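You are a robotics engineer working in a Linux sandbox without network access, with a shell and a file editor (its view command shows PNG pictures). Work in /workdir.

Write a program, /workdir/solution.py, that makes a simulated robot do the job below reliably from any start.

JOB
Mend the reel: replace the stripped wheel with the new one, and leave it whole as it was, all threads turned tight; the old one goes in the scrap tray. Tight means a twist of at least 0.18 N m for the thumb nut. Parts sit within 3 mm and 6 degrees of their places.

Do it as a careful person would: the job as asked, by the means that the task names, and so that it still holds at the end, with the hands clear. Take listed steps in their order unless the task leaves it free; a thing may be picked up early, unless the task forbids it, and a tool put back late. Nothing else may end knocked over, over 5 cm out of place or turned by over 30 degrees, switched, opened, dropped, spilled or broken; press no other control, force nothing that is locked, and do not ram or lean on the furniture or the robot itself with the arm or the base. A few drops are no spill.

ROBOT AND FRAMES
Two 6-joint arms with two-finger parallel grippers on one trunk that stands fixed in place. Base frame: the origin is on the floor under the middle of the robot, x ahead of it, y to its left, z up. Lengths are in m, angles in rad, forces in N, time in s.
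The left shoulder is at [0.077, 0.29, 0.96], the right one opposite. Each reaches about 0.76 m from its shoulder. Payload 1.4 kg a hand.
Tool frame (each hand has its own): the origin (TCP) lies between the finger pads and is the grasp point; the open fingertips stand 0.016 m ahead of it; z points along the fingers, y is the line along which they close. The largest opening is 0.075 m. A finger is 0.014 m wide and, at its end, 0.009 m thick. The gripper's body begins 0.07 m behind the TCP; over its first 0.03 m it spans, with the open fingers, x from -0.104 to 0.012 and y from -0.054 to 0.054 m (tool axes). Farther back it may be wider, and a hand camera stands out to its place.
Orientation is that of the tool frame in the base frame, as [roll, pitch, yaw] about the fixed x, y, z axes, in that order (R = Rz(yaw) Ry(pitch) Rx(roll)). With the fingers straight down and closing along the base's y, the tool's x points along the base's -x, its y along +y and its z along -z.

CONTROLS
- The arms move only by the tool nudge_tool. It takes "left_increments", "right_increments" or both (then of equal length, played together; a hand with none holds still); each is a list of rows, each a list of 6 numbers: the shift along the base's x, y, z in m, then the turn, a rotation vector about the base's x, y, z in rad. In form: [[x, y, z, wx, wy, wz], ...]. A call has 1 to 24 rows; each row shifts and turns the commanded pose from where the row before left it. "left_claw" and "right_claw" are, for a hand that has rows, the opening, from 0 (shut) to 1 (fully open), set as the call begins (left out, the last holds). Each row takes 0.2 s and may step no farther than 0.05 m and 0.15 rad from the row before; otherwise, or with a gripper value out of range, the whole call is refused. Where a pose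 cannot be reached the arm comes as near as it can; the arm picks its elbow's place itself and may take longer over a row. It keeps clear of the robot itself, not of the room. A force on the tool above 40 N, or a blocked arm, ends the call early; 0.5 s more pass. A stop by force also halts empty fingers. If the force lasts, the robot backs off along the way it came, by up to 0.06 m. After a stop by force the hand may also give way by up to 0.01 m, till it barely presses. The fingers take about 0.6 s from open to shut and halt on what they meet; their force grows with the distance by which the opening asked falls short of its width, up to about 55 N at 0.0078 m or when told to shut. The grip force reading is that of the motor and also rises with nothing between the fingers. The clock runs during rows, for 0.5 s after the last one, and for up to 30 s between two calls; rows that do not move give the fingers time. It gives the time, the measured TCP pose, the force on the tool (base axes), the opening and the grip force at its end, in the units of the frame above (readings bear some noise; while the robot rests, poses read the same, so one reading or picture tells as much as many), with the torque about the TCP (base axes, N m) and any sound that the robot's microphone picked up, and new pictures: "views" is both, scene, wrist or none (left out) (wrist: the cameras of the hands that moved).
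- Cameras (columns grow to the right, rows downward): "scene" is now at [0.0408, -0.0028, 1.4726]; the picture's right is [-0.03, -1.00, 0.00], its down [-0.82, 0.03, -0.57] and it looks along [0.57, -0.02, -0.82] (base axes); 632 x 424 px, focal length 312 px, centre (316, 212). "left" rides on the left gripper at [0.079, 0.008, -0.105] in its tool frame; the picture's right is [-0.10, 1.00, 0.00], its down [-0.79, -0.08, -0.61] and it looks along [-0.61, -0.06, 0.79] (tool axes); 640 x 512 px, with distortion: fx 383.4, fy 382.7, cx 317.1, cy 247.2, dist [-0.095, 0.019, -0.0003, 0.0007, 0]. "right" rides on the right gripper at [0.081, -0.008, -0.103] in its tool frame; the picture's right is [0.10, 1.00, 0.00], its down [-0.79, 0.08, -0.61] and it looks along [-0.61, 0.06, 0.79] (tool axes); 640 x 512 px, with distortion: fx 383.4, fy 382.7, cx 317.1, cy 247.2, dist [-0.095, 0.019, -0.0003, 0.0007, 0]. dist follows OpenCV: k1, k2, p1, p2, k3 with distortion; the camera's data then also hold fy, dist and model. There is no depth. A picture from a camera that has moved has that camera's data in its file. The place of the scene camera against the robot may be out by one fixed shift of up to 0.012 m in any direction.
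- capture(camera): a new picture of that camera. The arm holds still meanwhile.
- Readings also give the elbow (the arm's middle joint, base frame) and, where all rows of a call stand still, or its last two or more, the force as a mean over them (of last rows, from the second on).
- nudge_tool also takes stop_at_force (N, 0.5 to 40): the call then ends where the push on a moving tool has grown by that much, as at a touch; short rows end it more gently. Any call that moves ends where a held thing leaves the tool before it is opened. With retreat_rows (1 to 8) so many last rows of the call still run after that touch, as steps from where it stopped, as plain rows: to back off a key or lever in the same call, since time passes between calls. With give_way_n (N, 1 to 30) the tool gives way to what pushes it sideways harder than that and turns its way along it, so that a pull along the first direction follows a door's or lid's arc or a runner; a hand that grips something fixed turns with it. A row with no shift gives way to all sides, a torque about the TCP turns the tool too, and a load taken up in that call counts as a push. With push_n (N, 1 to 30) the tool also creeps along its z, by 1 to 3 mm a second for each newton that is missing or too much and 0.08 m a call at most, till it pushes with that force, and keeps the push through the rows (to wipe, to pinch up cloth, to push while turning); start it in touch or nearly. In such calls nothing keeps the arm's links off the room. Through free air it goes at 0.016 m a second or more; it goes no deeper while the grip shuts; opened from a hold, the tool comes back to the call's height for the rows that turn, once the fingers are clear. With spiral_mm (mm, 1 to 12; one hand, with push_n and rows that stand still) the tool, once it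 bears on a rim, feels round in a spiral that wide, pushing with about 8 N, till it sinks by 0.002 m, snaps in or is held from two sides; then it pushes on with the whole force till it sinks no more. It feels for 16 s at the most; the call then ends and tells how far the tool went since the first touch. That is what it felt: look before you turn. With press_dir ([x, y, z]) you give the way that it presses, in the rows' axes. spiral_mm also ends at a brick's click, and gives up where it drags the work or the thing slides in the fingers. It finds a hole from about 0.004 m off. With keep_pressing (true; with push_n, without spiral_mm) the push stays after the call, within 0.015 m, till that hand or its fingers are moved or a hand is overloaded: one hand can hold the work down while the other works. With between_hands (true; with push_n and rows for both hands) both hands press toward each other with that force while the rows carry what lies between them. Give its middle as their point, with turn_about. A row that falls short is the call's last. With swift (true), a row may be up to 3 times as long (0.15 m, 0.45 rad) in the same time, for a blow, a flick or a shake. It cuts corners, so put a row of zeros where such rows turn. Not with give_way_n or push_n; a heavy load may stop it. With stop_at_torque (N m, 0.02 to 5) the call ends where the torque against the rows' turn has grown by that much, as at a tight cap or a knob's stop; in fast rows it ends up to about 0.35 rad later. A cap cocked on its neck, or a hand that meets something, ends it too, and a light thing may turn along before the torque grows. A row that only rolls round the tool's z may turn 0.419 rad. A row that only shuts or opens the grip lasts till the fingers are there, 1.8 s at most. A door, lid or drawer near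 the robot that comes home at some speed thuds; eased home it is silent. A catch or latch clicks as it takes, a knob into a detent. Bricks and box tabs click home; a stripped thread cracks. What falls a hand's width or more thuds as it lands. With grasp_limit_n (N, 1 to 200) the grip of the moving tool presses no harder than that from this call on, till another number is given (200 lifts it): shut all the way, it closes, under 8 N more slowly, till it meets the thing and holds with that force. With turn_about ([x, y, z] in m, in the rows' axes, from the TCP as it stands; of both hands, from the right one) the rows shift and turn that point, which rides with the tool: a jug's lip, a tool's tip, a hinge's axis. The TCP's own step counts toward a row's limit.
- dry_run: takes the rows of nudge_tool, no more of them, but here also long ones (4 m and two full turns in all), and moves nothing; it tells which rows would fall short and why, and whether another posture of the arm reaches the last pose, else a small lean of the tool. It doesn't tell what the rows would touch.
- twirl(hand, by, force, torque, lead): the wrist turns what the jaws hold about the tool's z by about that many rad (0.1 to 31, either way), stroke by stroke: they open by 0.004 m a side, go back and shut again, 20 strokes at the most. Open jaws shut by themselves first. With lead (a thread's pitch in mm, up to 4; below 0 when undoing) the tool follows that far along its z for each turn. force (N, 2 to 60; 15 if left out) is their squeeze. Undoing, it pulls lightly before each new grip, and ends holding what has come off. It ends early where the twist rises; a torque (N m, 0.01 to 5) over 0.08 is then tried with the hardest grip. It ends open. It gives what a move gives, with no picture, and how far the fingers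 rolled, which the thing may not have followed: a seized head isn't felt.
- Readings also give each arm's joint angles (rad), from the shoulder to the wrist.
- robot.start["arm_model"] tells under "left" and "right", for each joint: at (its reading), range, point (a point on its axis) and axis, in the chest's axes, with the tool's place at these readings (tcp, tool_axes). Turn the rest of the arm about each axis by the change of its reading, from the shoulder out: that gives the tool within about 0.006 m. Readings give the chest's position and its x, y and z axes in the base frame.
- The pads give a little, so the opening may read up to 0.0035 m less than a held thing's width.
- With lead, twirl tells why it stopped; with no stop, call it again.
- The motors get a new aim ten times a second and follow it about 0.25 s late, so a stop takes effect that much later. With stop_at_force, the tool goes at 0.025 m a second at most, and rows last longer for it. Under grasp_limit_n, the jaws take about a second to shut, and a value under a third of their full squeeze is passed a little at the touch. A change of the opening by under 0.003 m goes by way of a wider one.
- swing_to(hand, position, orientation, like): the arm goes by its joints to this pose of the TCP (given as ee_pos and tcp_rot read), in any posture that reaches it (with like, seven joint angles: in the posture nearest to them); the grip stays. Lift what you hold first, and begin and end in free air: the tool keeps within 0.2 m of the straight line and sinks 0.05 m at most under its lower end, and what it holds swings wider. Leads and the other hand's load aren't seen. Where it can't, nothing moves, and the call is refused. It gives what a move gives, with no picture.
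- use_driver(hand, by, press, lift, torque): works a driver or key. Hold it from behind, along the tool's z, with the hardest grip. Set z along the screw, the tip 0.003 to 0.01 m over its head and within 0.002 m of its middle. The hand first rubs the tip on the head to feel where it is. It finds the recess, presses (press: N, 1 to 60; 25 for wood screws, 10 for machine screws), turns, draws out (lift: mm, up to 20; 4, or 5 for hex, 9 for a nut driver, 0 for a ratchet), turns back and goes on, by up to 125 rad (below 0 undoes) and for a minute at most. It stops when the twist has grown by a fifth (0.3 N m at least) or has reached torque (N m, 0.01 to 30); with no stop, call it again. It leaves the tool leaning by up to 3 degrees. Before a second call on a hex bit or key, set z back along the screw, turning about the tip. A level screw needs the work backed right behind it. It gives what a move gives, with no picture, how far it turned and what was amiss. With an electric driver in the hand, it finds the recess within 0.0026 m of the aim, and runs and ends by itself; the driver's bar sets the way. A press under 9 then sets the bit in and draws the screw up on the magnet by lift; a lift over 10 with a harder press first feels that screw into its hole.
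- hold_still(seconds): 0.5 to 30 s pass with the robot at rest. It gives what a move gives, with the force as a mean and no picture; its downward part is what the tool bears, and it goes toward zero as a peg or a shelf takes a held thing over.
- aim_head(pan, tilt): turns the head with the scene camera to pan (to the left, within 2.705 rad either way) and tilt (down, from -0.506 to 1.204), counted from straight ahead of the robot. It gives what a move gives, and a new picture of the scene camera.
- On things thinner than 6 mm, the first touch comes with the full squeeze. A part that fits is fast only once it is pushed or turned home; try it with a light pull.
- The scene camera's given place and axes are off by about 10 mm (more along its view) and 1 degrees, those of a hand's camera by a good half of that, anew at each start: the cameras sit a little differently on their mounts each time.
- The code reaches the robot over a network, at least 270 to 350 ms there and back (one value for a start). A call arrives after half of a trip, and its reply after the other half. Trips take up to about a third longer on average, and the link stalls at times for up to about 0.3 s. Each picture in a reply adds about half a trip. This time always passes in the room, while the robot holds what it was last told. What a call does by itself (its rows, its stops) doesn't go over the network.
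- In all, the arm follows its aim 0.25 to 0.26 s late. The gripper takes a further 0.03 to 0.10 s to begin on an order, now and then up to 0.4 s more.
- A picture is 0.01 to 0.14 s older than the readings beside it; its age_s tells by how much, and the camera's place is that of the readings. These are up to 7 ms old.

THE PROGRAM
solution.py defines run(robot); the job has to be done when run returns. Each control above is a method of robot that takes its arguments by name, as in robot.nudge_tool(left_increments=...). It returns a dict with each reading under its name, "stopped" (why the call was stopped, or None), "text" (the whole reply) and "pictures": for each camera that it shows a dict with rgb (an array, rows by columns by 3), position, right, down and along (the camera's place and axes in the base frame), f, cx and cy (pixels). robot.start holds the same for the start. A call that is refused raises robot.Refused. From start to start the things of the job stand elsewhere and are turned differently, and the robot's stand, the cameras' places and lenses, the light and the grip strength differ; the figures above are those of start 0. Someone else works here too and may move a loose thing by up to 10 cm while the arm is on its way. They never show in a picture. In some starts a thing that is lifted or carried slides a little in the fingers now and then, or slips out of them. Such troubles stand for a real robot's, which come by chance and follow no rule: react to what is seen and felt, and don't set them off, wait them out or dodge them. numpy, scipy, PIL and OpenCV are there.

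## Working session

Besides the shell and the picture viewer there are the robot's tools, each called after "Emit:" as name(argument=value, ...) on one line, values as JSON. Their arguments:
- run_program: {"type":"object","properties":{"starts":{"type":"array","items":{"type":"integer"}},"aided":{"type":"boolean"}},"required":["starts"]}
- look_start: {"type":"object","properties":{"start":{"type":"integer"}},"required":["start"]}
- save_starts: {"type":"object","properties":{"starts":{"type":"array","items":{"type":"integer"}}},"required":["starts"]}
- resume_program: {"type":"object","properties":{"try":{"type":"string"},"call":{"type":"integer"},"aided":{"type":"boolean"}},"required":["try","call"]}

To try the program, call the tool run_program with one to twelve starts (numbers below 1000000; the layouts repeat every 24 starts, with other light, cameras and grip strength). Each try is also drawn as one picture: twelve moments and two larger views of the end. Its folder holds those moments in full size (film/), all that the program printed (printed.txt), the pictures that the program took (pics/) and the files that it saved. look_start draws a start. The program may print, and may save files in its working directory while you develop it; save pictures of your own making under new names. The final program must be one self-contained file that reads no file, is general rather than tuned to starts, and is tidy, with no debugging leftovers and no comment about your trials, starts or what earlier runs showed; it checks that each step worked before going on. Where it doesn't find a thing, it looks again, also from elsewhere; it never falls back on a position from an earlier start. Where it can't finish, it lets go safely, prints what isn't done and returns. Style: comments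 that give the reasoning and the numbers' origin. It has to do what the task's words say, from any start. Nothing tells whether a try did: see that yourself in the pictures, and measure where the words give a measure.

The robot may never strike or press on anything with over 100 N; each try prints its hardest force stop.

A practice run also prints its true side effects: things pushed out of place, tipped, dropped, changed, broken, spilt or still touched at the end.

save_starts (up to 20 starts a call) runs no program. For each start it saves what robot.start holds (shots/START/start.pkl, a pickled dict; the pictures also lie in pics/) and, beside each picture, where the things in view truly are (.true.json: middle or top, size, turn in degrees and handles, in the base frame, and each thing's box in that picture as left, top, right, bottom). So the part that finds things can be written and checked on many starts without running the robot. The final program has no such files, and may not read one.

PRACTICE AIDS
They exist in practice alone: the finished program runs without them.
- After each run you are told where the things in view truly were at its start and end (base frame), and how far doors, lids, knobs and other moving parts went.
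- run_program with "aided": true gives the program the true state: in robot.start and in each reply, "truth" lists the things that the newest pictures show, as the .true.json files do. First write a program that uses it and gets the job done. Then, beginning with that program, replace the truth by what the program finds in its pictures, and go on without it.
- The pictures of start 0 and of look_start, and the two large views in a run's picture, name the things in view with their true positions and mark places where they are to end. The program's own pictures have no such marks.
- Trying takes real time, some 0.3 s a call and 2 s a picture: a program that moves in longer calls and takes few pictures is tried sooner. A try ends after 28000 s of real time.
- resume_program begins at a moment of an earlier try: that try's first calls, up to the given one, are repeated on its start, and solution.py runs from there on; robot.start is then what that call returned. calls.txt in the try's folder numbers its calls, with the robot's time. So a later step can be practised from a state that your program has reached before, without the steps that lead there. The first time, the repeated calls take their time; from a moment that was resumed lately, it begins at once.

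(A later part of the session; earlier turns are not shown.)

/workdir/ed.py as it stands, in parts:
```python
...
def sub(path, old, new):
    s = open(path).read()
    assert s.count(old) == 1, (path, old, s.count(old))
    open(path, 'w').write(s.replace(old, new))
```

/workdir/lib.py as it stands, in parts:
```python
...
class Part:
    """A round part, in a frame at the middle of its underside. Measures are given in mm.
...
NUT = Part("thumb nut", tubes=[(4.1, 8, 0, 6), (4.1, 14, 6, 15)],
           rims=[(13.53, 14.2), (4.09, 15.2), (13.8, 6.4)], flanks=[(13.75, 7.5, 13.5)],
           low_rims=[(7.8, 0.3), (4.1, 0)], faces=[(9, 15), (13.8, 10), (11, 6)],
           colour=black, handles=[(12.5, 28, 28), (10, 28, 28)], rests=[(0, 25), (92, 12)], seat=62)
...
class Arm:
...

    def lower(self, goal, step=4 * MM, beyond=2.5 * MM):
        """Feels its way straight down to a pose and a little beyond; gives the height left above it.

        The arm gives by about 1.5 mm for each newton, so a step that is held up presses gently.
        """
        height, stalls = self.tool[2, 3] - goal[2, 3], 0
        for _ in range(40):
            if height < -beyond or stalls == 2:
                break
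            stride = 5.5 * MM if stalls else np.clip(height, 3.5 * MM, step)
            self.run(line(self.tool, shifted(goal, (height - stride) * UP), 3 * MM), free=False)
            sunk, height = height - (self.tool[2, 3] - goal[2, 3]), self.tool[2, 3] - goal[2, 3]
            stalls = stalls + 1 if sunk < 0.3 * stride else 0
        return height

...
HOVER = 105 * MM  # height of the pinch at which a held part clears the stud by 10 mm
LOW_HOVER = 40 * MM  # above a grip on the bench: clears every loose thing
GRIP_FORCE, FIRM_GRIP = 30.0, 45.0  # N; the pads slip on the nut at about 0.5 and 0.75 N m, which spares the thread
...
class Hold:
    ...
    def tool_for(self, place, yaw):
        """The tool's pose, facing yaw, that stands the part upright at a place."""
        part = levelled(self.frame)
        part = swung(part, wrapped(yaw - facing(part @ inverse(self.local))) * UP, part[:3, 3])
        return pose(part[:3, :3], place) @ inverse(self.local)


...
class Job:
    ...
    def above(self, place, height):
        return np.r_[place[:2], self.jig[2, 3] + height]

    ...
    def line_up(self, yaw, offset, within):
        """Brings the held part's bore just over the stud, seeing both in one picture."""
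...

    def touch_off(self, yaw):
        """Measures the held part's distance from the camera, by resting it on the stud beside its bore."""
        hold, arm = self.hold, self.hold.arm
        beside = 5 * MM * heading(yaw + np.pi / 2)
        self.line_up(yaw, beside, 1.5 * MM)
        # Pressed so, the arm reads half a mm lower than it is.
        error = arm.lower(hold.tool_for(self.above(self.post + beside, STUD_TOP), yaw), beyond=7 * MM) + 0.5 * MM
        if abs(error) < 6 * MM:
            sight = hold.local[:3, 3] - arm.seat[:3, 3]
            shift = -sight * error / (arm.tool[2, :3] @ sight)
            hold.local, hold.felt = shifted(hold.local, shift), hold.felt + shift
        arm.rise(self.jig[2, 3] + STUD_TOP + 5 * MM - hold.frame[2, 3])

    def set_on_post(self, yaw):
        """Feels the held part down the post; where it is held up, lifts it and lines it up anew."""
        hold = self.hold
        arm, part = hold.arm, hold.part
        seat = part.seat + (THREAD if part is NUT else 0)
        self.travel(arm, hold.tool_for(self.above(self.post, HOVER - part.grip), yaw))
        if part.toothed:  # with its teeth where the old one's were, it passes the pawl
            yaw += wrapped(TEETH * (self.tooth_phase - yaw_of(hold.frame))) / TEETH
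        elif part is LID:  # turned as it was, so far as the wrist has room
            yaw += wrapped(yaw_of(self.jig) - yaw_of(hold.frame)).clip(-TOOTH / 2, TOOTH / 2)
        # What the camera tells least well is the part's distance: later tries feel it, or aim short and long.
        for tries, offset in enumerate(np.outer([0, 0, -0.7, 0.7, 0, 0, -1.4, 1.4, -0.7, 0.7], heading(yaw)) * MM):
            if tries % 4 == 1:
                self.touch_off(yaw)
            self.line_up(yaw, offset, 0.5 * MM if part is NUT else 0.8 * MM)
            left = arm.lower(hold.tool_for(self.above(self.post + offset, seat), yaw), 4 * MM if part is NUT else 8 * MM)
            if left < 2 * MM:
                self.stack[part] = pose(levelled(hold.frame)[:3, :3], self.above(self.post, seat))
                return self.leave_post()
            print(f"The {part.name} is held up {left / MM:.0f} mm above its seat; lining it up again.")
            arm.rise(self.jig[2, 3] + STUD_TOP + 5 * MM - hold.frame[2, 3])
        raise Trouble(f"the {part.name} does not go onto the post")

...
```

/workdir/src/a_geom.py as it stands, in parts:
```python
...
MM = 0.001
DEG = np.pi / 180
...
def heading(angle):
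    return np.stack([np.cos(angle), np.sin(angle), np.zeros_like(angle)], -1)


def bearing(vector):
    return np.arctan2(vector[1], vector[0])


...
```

```bash
cd /workdir; cat src/c_models.py
```

```text
# ------------------------------------------------------------------------------ the gripper

# Outline of the two fingers as the right hand's camera sees them (tool axes, jaws shut), triangulated
# from pictures at several openings, with the points to take on each stretch. The left hand is its
# mirror image.
FINGER_OUTLINES = (
    (1, np.array([[6.7, 25.9, -57.8], [6.3, 7.0, -11.8], [6.2, 2.45, 14.6], [5.95, 0.0, 15.65],
                  [-5.1, 0.0, 15.6], [-17.5, -0.15, 1.1], [-36.4, 1.35, -18.85]]) * MM,
     (12, 8, 1, 4, 4, 9)),
    (-1, np.array([[3.8, -25.1, -59.9], [6.0, -23.4, -49.6], [6.05, -7.5, -11.8], [5.85, -2.9, 14.85],
                   [6.2, -0.2, 15.7], [-4.75, -0.05, 15.2], [-17.45, -0.1, 1.65],
                   [-35.5, -1.35, -18.15]]) * MM,
     (3, 12, 8, 1, 4, 4, 9)))
FULL_OPENING, FINGERTIP = 75 * MM, 16 * MM
JAW_ROOM = 16 * MM  # how much wider than a part the jaws open
PINCH = np.array([0, 0, 9.5 * MM])  # where the pads take a part: 6.5 mm behind the fingertips


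def finger_outlines(side, opening):
    mirror = [1, -1, 1] if side == "left" else [1, 1, 1]
    return [((corners + [0, sign * opening / 2, 0]) * mirror, counts)
            for sign, corners, counts in FINGER_OUTLINES]


def hand_points(opening):
    """Points on the outside of the fingers, the gripper's body, the wrist and the camera."""
    half = opening / 2
    return np.r_[box((-0.006, 0.007), (-half - 0.004, -half, half, half + 0.004), (0.016,)),
                 box((-0.017, 0.007), (-half - 0.008, -half, half, half + 0.008), (0.001,)),
                 box((-0.037, 0.007), (-half - 0.013, half + 0.013), (-0.02,)),
                 box((-0.104, -0.046, 0.012), (-0.06, 0, 0.06), (-0.065, -0.1, -0.16)),
                 box((0.06, 0.08, 0.1), (-0.025, 0, 0.025), (-0.09, -0.125))]


def strikes(points, width):
    """Whether the hand, reaching in to shut on something width wide, meets any of the points (tool axes)."""
    x, y, behind = points[:, 0], np.abs(points[:, 1]), FINGERTIP - points[:, 2]
    fingers = ((behind > 0) & (x < 7 * MM) & (x > -6 * MM - 0.9 * behind) &
               (y > width / 2 + 1.5 * MM) & (y < (width + JAW_ROOM) / 2 + 5 * MM + behind / 4))
    body = (behind > 75 * MM) & (x > -0.11) & (x < 0.018) & (y < 0.065)
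    camera = (behind > 100 * MM) & (x > 0) & (x < 0.105) & (y < 0.03)
    return (fingers | body | camera).any()


def backed(tool, distance):
    return shifted(tool, -distance * tool[:3, 2])


def grip_pose(point, yaw, lean):
    """The tool's pose with its pinch at a point and its fingers leaning toward the bearing yaw."""
    rotation = turn(yaw * UP) @ turn([0, -lean, 0]) @ FINGERS_DOWN
    return pose(rotation, point - rotation @ PINCH)


def design_seat(side):
    """The hand camera's pose in the tool frame as drawn; each one really sits about 5 mm off."""
    sign = 1 if side == "left" else -1
    along, right = np.array([-0.6094, -0.0597 * sign, 0.7906]), np.array([-0.0975 * sign, 0.9952, 0])
    return pose(squared_up(np.array([right, np.cross(along, right), along]).T),
                [0.0795, 0.0078 * sign, -0.1046])


def find_seat(picture, side, opening):
    """Fits the dark fingers' outline; gives the camera's true pose in the tool frame, and the fit."""
    view = View(picture, design_seat(side))
    darkness = -view.tones.max(-1)
    edges = []
    for corners, counts in finger_outlines(side, opening):
        middle = corners[[1, -2]].mean(0)
        for start, end, count in zip(corners, corners[1:], counts):
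            across = np.cross(end - start, start - view.eye)
            across *= np.sign(across @ (start - middle))
            edges.append(line_edge(start, end, unit(across), count, darkness, least=5, scatter=0.25))
    outline = joined(edges)
    shifts = lattice((15 * MM, 0.75 * MM), (15 * MM, 0.75 * MM), (22 * MM, 2 * MM)) @ view.frame[:3, :3].T
    start = best_of(view, lambda frame: [outline.only(slice(None, None, 2))], [np.eye(4)], shifts, cap=5)
    fit = Fit(view, lambda frame: [outline], np.eye(4), spread(10 * MM, 0.8 * DEG), (6, 4, 2, 2), start,
              pivot=view.eye)
    return inverse(fit.frame) @ view.frame, fit


def hide_gripper(view, tool, side, opening):
    for corners, _ in finger_outlines(side, opening):
        root = corners[[0, -1]] + [[0, 0, -5 * MM], [-25 * MM, 0, -30 * MM]]
        pixels = view.project(carry(tool, np.r_[root[:1], corners, root[1:]]))
        outline = [np.round(pixels).astype(np.int32)]
        cv2.fillPoly(view.hidden, outline, 1)
        cv2.polylines(view.hidden, outline, True, 1, 5)
    view.hidden |= view.mask_of(carry(tool, box((-0.09, 0.012), (-0.07, 0.07), (-0.1, -0.055))), 3)


# ------------------------------------------------------------------------------ the reel's parts

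class Part:
    """A round part, in a frame at the middle of its underside. Measures are given in mm.

    tubes (inner radius, outer radius, low, high) make up its bulk. rims (radius, height) and flanks
    (radius, low, high) are the edges that show, low_rims those that show only from below, and faces
    (radius, height) are rings in its colour.
    handles (height, least width, most width) are where it can be held, the usual one first. rests
    (tilt, leeway, in degrees) are the ways it can lie on the bench, the nearest to upright first. It
    belongs at the height seat in the jig.
    """

    def __init__(self, name, tubes, rims, flanks, faces, low_rims=(), colour=pale, handles=((0, 0, 0),),
                 rests=(), seat=0, toothed=False):
        self.name, self.colour, self.toothed = name, colour, toothed
        self.tubes, self.rims, self.low_rims, self.flanks = (np.array(rows) * MM
                                                             for rows in (tubes, rims, low_rims, flanks))
        self.skin = np.concatenate([radius * circle(24) + height * UP for radius, height in faces]) * MM
        self.handles, self.rests, self.seat = np.array(handles) * MM, np.array(rests) * DEG, seat * MM
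        self.grip, _, self.width = self.handles[0]
        self.radius, self.top = self.tubes[:, 1].max(), self.tubes[:, 3].max()
        self.hull = np.concatenate([cylinder(*tube[1:]) for tube in self.tubes])
        self.bulk = np.concatenate([cylinder(radius, low, high) for inner, outer, low, high in self.tubes
                                    for radius in np.linspace(outer, inner, 6)])

    def covers(self, frame, points, eye, grow):
        """Which of the points the part, standing at frame, hides from the eye."""
        start = carry(inverse(frame), points)
        ray = carry(inverse(frame), eye) - start
        nearest = -(start[:, :2] * ray[:, :2]).sum(1) / np.maximum((ray[:, :2] ** 2).sum(1), 1e-12)
        covered = np.zeros(len(start), bool)
        for inner, outer, low, high in self.tubes:
            ends = np.sort([(level - start[:, 2]) / ray[:, 2] for level in (low - grow, high + grow)], 0)
            enters, leaves = ends.clip(0.004, 1)  # a point does not hide itself
            first, least, last = (np.linalg.norm(start[:, :2] + share[:, None] * ray[:, :2], axis=1)
                                  for share in (enters, nearest.clip(enters, leaves), leaves))
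            covered |= (leaves > enters) & (least < outer + grow) & (np.maximum(first, last) > inner - grow)
        return covered

    def edges(self, view, frame, others=(), teeth=True):
        eye = carry(inverse(frame), view.eye)
        options = dict(image=view.tones, least=2.5)
        below = eye[2] < 0
        edges = [round_edge(radius, height * UP, int(14 + radius / (0.7 * MM)), **options)
                 for radius, height in [*self.rims, *(self.low_rims if below else ())]]
        for radius, low, high in self.flanks:
            for sign in (-1, 1):
                out = heading(bearing(eye) + sign * np.arccos(radius / max(np.hypot(*eye[:2]), radius)))
                edges.append(line_edge(radius * out + low * UP, radius * out + high * UP, out,
                                       int((high - low) / (2 * MM)), **options))
        if self.toothed and teeth:
            for angle in np.arange(TEETH) * TOOTH:
                tip, root, last_root = (radius * heading(angle + ahead) + (0 if below else DISC_TOP) * UP
                                        for radius, ahead in ((TIP_RADIUS, 0), (ROOT_RADIUS, 0), (ROOT_RADIUS, -TOOTH)))
                edges += [line_edge(last_root, tip, heading(angle), 2, **options),
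                          line_edge(root, tip, heading(angle + np.pi / 2), 1, **options)]
        outline = joined(edges)
        points = carry(frame, outline.points)
        covered = self.covers(frame, points, view.eye, -0.8 * MM)
        return [uncovered(outline.only(~covered), frame, view, others)]

    def find(self, view, guess, covariance, others=(), pivot=None, starts=None):
        """Fits the part near a guess, after a search over three sigma of its place."""
        variances, axes = np.linalg.eigh(covariance[:3, :3])
        # Along the view a shift changes little in the picture, so it may be sought in longer steps.
        sight = unit(guess[:3, 3] - view.eye)
        steps = 0.7 * MM / np.maximum(np.linalg.norm(np.cross(axes.T, sight), axis=1), 0.2)
        halves = 3 * np.sqrt(variances)
        if np.prod(2 * halves / steps + 1) > 12000:
            halves[np.abs(axes.T @ sight).argmax() if variances[0] > 0.3 * variances[2] else 0] = 0
        start = best_of(view, lambda frame: self.edges(view, frame, others, teeth=False), starts or [guess],
                        lattice(*zip(halves, steps)) @ axes.T, cap=5, blur=1.2)
        if self.toothed:
            phases = [start @ upright((0, 0, 0), angle) for angle in np.linspace(-0.45, 0.5, 20) * TOOTH]
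            start = best_of(view, lambda frame: self.edges(view, frame, others), phases, np.zeros((1, 3)))
        fit = Fit(view, lambda frame: self.edges(view, frame, others), guess, covariance, (4, 3, 2, 1.5),
                  start, pivot, swell=0.15 * MM / self.radius)
        skin = carry(fit.frame, self.skin)
        for part, place in [(self, fit.frame), *others]:
            skin = skin[~part.covers(place, skin, view.eye, -0.8 * MM)]
        tint, in_sight = view.share_of(self.colour, skin)
        # The hand's shadow dulls the colours, so a trace of them does where the outline is beyond doubt.
        least = 0.1 if fit.count >= 45 and fit.share >= 0.7 else 0.35
        fit.sure = fit.count >= 20 and fit.share >= 0.45 and tint >= least and in_sight >= 5
        return fit

    def fits_round(self, view, place):
        """The distinct fits of a part that lies any way up near a place, the best first."""
        fits, distinct = [self.refit(view, frame) for frame in self.guesses(view, place)], []
        for fit in sorted((fit for fit in fits if fit.sure), key=lambda fit: -fit.count * fit.share):
            if all(np.linalg.norm(carry(fit.frame, self.top * UP) - carry(other.frame, self.top * UP)) +
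                   np.linalg.norm(fit.frame[:3, 3] - other.frame[:3, 3]) > 5 * MM for other in distinct):
                distinct.append(fit)
        return distinct

    def through(self, views, fit):
        """Refines a fit in one view after another; gives the last fit and how well each view bears it out."""
        support = []
        for view in views:
            doubt = 4 * fit.covariance + spread(1.5 * MM, 1 * DEG)
            trial = self.find(view, fit.frame, doubt, pivot=self.middle_of(fit.frame))
            support.append(trial.sure * trial.count * trial.share)
            fit = trial if trial.sure else fit
        return fit, support

    def middle_of(self, frame):
        return carry(frame, self.top / 2 * UP)

    def guesses(self, view, place, count=20):
        """The poses, near a place and any way up, whose silhouettes best match the patches of its colour."""
        shrink, scored = 4, []
        near = view.mask_of(place + box(*[(-60 * MM, 60 * MM)] * 2, (0, 70 * MM)))[::shrink, ::shrink] > 0
        patch = cv2.blur(np.float32(self.colour(view.rgb) & (view.hidden == 0)), (shrink, shrink))[::shrink, ::shrink]
        for height in np.array([10, 30, 55]) * MM:
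            middle = place + height * UP
            u, v = np.round(view.project(middle)).astype(int)
            half = shrink * int(1.6 * view.lens[0, 0] * self.radius / np.linalg.norm(middle - view.eye) / shrink + 2)
            for rotation in ALL_WAYS_UP:
                frame = pose(rotation, middle - rotation[:, 2] * self.top / 2)
                shape = np.max([view.mask_of(carry(frame, cylinder(*tube[1:]))) for tube in self.tubes], 0)
                shape = cv2.getRectSubPix(np.float32(shape), (2 * half + 1,) * 2, (float(u), float(v)))
                shape = cv2.blur(shape, (shrink, shrink))[::shrink, ::shrink]
                # The overlap of the two, against their union in the neighbourhood.
                common, around = (cv2.filter2D(patch, -1, kernel, borderType=cv2.BORDER_CONSTANT)
                                  for kernel in (shape, cv2.dilate(shape, np.ones((5, 5)))))
                score = near * common / (shape.sum() + around - common)
                row, column = np.unravel_index(score.argmax(), score.shape)
                scored.append((score.max(), shifted(frame, view.on_level((column * shrink, row * shrink), middle[2]) - middle)))
        upright_ones = scored[::len(ALL_WAYS_UP)]
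        return [frame for _, frame in upright_ones + sorted(scored, key=lambda entry: -entry[0])[:count]]

    def refit(self, view, frame):
        """Fits the part again and again from a rough pose, each time from where the last fit led."""
        for shift, angle in ((4 * MM, 10 * DEG), (2 * MM, 5 * DEG)):
            sight = unit(frame[:3, 3] - view.eye)
            doubt = spread(shift / 2.5, [angle, angle, TOOTH if self.toothed else 1e-3], frame[:3, :3])
            doubt[:3, :3] += np.outer(sight, sight) * shift ** 2
            fit = self.find(view, frame, doubt, pivot=self.middle_of(frame))
            frame = fit.frame
        return fit


def uncovered(edge, frame, view, others):
    """What is left of an edge behind the other parts, given with their poses."""
    for part, place in others:
        edge = edge.only(~part.covers(place, carry(frame, edge.points), view.eye, 0.7 * MM))
    return edge


def taken_along(others, old, new):
    return [(part, new @ inverse(old) @ place) for part, place in others]


# Evenly over the sphere, about 15 degrees apart.
ALL_WAYS_UP = [turn(np.arccos(height) * heading(2.39996 * index)) for index, height in enumerate(np.linspace(1, -1, 160))]

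# All measures are from pictures of the parts from several sides, scaled by the lid's 80 mm. Heights
# in the jig count from the bench. Rims are a little less than the bulk, as their edges are broken.
TEETH, TIP_RADIUS, ROOT_RADIUS, DISC_TOP = 18, 25.3 * MM, 20.9 * MM, 6.1 * MM
TOOTH = 2 * np.pi / TEETH
WHEEL_SHAPE = dict(tubes=[(5.3, 25, 0, 6.5), (5.3, 12, 6.5, 25.5)],
                   rims=[(11.57, 25.2), (5.76, 25.5), (11.9, 6.9)], flanks=[(11.85, 9, 23)],
                   low_rims=[(5.5, 0)], faces=[(8.7, 25), (11.9, 16), (17, 6.5), (14, 0)],
                   handles=[(18, 24, 24), (3.3, 42, 51)], rests=[(0, 50), (124, 12)], seat=18, toothed=True)
OLD_WHEEL = Part("stripped wheel", colour=brown, **WHEEL_SHAPE)
NEW_WHEEL = Part("new wheel", colour=azure, **WHEEL_SHAPE)
LID = Part("lid", tubes=[(5.3, 36.5, 0, 5), (5.3, 40, 5, 7.5), (5.3, 13.2, 7.5, 23)],
           rims=[(40.16, 7.43), (13.48, 9.3), (12.31, 23), (5.32, 22.9)], flanks=[(13.39, 10, 21)],
           low_rims=[(40, 5), (36.5, 0), (5.3, 0)], faces=[(30, 8), (25, 0)], 
           handles=[(18.5, 26, 26)], rests=[(0, 50)], seat=39)
NUT = Part("thumb nut", tubes=[(4.1, 8, 0, 6), (4.1, 14, 6, 15)],
           rims=[(13.53, 14.2), (4.09, 15.2), (13.8, 6.4)], flanks=[(13.75, 7.5, 13.5)],
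           low_rims=[(7.8, 0.3), (4.1, 0)], faces=[(9, 15), (13.8, 10), (11, 6)],
           colour=black, handles=[(12.5, 28, 28), (10, 28, 28)], rests=[(0, 25), (92, 12)], seat=62)
CASE = Part("case", tubes=[(0, 40, 14, 18), (37, 40, 18, 44), (0, 5, 18, 62), (0, 4, 62, 76)],
            rims=[(40.05, 43.5), (3.3, 75.5)], flanks=[(5, 46, 61), (4, 63, 75)], faces=[(38.5, 44)])
STUD_TOP = CASE.top
PITCH, THREAD = 1.25 * MM, 7.5 * MM  # the nut comes free of the thread that far above its seat
LEAD = PITCH / (2 * np.pi)  # per rad


# ------------------------------------------------------------------------------ plate and tray

class Slab:
    """A box of warm colour that stands on the bench; xs, ys and top are its extent in its frame."""

    def __init__(self, xs, ys, top, colour, taper=0):
        self.xs, self.ys, self.top, self.taper = np.array(xs) * MM, np.array(ys) * MM, top * MM, taper * MM
        self.colour = colour
        self.hull = box(self.xs, self.ys, (0, self.top))
        corners = self.hull[[0, 4, 6, 2]]
        self.sides = [(a, b, unit(np.cross(b - a, UP))) for a, b in zip(corners, np.roll(corners, -1, 0))]

    def outline(self, view, frame, image):
        """Its outline against the bench: the foot of the sides that face the eye, else their top."""
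        eye = carry(inverse(frame), view.eye)
        rises = [self.top * UP if (eye - a) @ out < 0 else -self.taper * out for a, _, out in self.sides]
        return joined([line_edge(a + rise, b + rise, out, 16, image, least=8, scatter=1.0)
                       for (a, b, out), rise in zip(self.sides, rises)])

    def rim(self, image):
        return joined([line_edge(a + self.top * UP, b + self.top * UP, out, 24, image, least=8)
                       for a, b, out in self.sides])

    def find(self, view, guess, covariance, pivot=None, others=(), yaws=(0,), step=2 * MM, reaches=(16, 10, 6, 3)):
        # Whatever is not bench counts for most, so that a white label does not break the outline.
        image = cv2.GaussianBlur(np.float32(35 * warm(view.rgb) + 65 * ~teal(view.rgb)), (0, 0), 1.0)

        def edges_at(frame):
            return [uncovered(self.outline(view, frame, image), frame, view, taken_along(others, guess, frame))]

        lever = 0 if pivot is None else np.linalg.norm(pivot - guess[:3, 3])
        half = 2.5 * (np.sqrt(covariance[:3, :3].trace() / 2) + lever * np.sqrt(covariance[3:, 3:].trace() / 3))
        half = np.clip(half, 3 * step, 25 * step)
        start = best_of(view, edges_at, [guess @ upright((0, 0, 0), yaw) for yaw in yaws],
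                        lattice((half, step), (half, step), (0, step)), cap=10, blur=0.2 * reaches[0])
        return Fit(view, edges_at, guess, covariance, reaches, start, pivot)


# The jig's frame stands on the bench under the reel's post, with x toward the case's lug.
PLATE = Slab((-62, 72), (-70, 70), 13.5, orange)
TRAY = Slab((-60, 60), (-60, 60), 30, scarlet, taper=3)
TRAY_FLOOR, TRAY_INSIDE = 4 * MM, 56 * MM
SCREWS = [np.array([x, y, 14.2]) * MM for x in (-54, 64) for y in (-62, 62)]
SCREW_RADIUS = 3.9 * MM
LUG = box((0.038, 0.066), (-0.028, 0.028), (0.014, 0.032))  # with the two blocks that flank it
PEG_REACH, PEG_TOP = 49 * MM, 26 * MM  # the pegs that stand round the case
BLOCKS = box((0.050, 0.054, 0.058), (-0.022, -0.019, 0.019, 0.022), (0.026,))


def find_plate(view, guess, covariance, pivot, others):
    """Fits the plate by its colour, then finely by the rim of its top and by its four screws."""
    rough = PLATE.find(view, guess, covariance, pivot, others,
                       yaws=np.array([0, -4, 4]) * DEG if covariance[5, 5] > (2 * DEG) ** 2 else (0,))
    red = np.ascontiguousarray(view.rgb[..., 0])  # in red the top outshines flanks, bench and screws
    screws = joined([round_edge(SCREW_RADIUS, centre, 12, red, darker_outside=False, least=8, scatter=0.3)
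                     for centre in SCREWS])
    lug = view.mask_of(carry(rough.frame, LUG), 2)
    edges = [uncovered(edge.only(view.at(lug, edge.in_picture(view, rough.frame)[0]) == 0), rough.frame,
                       view, taken_along(others, guess, rough.frame)) for edge in (PLATE.rim(red), screws)]
    fit = Fit(view, lambda frame: edges, guess, covariance, (7, 4, 3, 2), rough.frame, pivot)
    fit.sure = fit.count >= 20 and fit.share >= 0.75
    return fit
```

```bash
cd /workdir; cat ed.py; cat > t31.py <<'EOF'
from ed import *
sub(D, '''    def lower(self, goal, step=4 * MM, beyond=2.5 * MM):
        """Feels its way straight down to a pose and a little beyond; gives the height left above it.

        The arm gives by about 1.5 mm for each newton, so a step that is held up presses gently.
        """''', '''    def lower(self, goal, step=4 * MM, beyond=2.5 * MM, urge=5.5 * MM):
        """Feels its way straight down to a pose and a little beyond; gives the height left above it.

        A step that is held up is tried once more, as long as urge. The arm gives by about 1.5 mm for
        each newton, so that presses gently.
        """''')
sub(D, "stride = 5.5 * MM if stalls else", "stride = urge if stalls else")
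sub(F, '''    def touch_off(self, yaw):
        """Measures the held part's distance from the camera, by resting it on the stud beside its bore."""''',
'''    def touch_off(self, yaw):
        """Measures the held nut's distance from the camera, by resting it on the stud beside its bore."""''')
sub(F, '''    def set_on_post(self, yaw):''', '''    def coax(self, yaw):
        """Presses a wheel or the lid harder, and to each side in turn; gives the height left above its seat.

        The loose reel gives way to it except where it leans on its pegs, so the first side is the jig's middle.
        """
        hold, inward = self.hold, bearing(self.jig[:3, 3] - self.post)
        for side in np.array([0, 90, -90, 180]) * DEG:
            place = self.above(self.post + 1.5 * MM * heading(inward + side), hold.part.seat)
            left = hold.arm.lower(hold.tool_for(place, yaw), 8 * MM, urge=11 * MM)
            if left < SEATED:
                break
        return left

    def set_on_post(self, yaw):''')
sub(F, '''        # What the camera tells least well is the part's distance: later tries feel it, or aim short and long.
        for tries, offset in enumerate(np.outer([0, 0, -0.7, 0.7, 0, 0, -1.4, 1.4, -0.7, 0.7], heading(yaw)) * MM):
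            if tries % 4 == 1:
                self.touch_off(yaw)
            self.line_up(yaw, offset, 0.5 * MM if part is NUT else 0.8 * MM)
            left = arm.lower(hold.tool_for(self.above(self.post + offset, seat), yaw), 4 * MM if part is NUT else 8 * MM)
            if left < 2 * MM:
''', '''        within, step = (0.5 * MM, 4 * MM) if part is NUT else (0.8 * MM, 8 * MM)  # the nut's bore has hardly any play
        # What the camera tells least well is the part's distance: later tries feel it, or aim short and long.
        for tries, offset in enumerate(np.outer([0, 0, -0.7, 0.7, 0, 0, -1.4, 1.4, -0.7, 0.7], heading(yaw)) * MM):
            if part is NUT and tries % 4 == 1:
                self.touch_off(yaw)
            self.line_up(yaw, offset, within)
            left = arm.lower(hold.tool_for(self.above(self.post + offset, seat), yaw), step)
            if part is not NUT and left >= SEATED:
                left = self.coax(yaw)
            if left < SEATED:
''')
sub(F, '''LOW_HOVER = 40 * MM''', '''SEATED = 2 * MM  # a part that stops higher than this above its seat is held up
LOW_HOVER = 40 * MM''')
sub(C, '''LID = Part("lid", tubes=[(5.3, 36.5, 0, 5), (5.3, 40, 5, 7.5), (5.3, 13.2, 7.5, 23)],
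           rims=[(40.16, 7.43), (13.48, 9.3), (12.31, 23), (5.32, 22.9)], flanks=[(13.39, 10, 21)],
           low_rims=[(40, 5), (36.5, 0), (5.3, 0)], faces=[(30, 8), (25, 0)], 
''', '''LID = Part("lid", tubes=[(34, 36.5, 0, 5), (5.3, 40, 5, 7.5), (5.3, 13.2, 7.5, 23)],
           rims=[(40.16, 7.43), (13.48, 9.3), (12.31, 23), (5.32, 22.9)], flanks=[(13.39, 10, 21)],
           low_rims=[(40, 5), (36.5, 0), (5.3, 5)], faces=[(30, 8), (25, 4.5)],
''')
EOF
python t31.py; cat build.sh; cat ex/drop.py
```

```text
A, B, C, D, E, F = ('src/a_geom.py', 'src/b_vision.py', 'src/c_models.py', 'src/d_arm.py', 'src/e_bench.py', 'src/f_job.py')
def sub(path, old, new):
    s = open(path).read()
    assert s.count(old) == 1, (path, old, s.count(old))
    open(path, 'w').write(s.replace(old, new))
#!/bin/bash
cd /workdir; cat src/[a-z]_*.py > lib.py
if [ "$1" = final ]; then cp lib.py solution.py; else cat lib.py ex/dev.py > solution.py; fi


# ======================= experiment: the hand lets go of what it carries now and then
_DROP = dict(n=0, rng=None, most=4, per=0.45, stop=True, views=False)
_send = Arm.send
def _dsend(self, rows, opening=None, **options):
    j = _STATE['job']
    if _DROP['rng'] is None: _DROP['rng'] = np.random.default_rng(int(abs(self.robot.start['left_ee_pos'][0] * 1e4 + self.robot.start['right_ee_pos'][1] * 1e6 + self.robot.start['right_force'][0] * 777)) + _DROP.get('seed', 0))
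    rng = _DROP['rng']; lengths = np.array([np.linalg.norm(r[:3]) for r in rows])
    if self.part and self.part not in j.stack and opening is None and not options and _DROP['n'] < _DROP['most'] and self.part.name in _DROP.get('parts', self.part.name) and len(rows) > 1 and rng.random() < lengths.sum() / _DROP['per']:
        _DROP['n'] += 1; k = int(np.clip(rng.choice(len(rows), p=lengths / lengths.sum()), 0, len(rows) - 1)); part, self.part = self.part, None
        if k: _send(self, rows[:k])
        _say('DROP', part.name, 'at', (j.hold.frame[:3, 3] - j.jig[:3, 3]) * 1000, 'row', k, 'of', len(rows)); _DROP['part'] = part
        rest = list(rows[k:]) + [np.zeros(6)] * 2
        _send(self, rest[:2], part.width + 6 * MM)
        self.part = part
        return _send(self, (rest[2:] + [np.zeros(6)] * 4)[:24], 0.0)
    return _send(self, rows, opening, **options)
Arm.send = _dsend
_back2 = Job.back_off
def _dback(self):
    _back2(self)
    part = _DROP.pop('part', None)
    if part and _DROP['views']:
        name = {'lid': 'reel lid'}.get(part.name, part.name); _STATE['truth'].pop(name, None)
        self.look_over_bench(); t = _STATE['truth'].get(name)
        _say('LANDED', part.name, t and ((np.array(t['centre']) - self.jig[:3, 3]) * 1000, 'tilt', t['tilt']), 'scenepic', _STATE['picn'])
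        place = np.array(t['centre']) if t else self.post
        arm = self.nearest_hands(place)[0]; arm.open(FULL_OPENING)
        for height, back, swing in ((0.15, 0.03, 0), (0.11, 0.0, 0.5)):
            yaw = bearing(place - arm.shoulder) + swing
            goal = grip_pose(self.above(place - heading(yaw) * back, height), yaw, 15 * DEG)
            if arm.reaches(goal):
                self.travel(arm, goal); v = self.look(arm); t = _STATE['truth'].get(name)
                _FITS.append(dict(pic=_STATE['picn'], name='lost', part=part.name, cam=v.frame, hidden=np.packbits(v.hidden), others=[(p.name, q.copy()) for p, q in self.others()], truth=dict(_STATE['truth']), jig=self.jig, side=arm.side))
                _say('LANDED2', part.name, t and ((np.array(t['centre']) - self.jig[:3, 3]) * 1000, 'tilt', t['tilt']), 'pic', _STATE['picn'])
Job.back_off = _dback
_screw = Job.screw_down
def _dscrew(self):
    if _DROP['stop']: _say('REACHED screw_down'); self.tight = True
    else: _screw(self)
Job.screw_down = _dscrew
```

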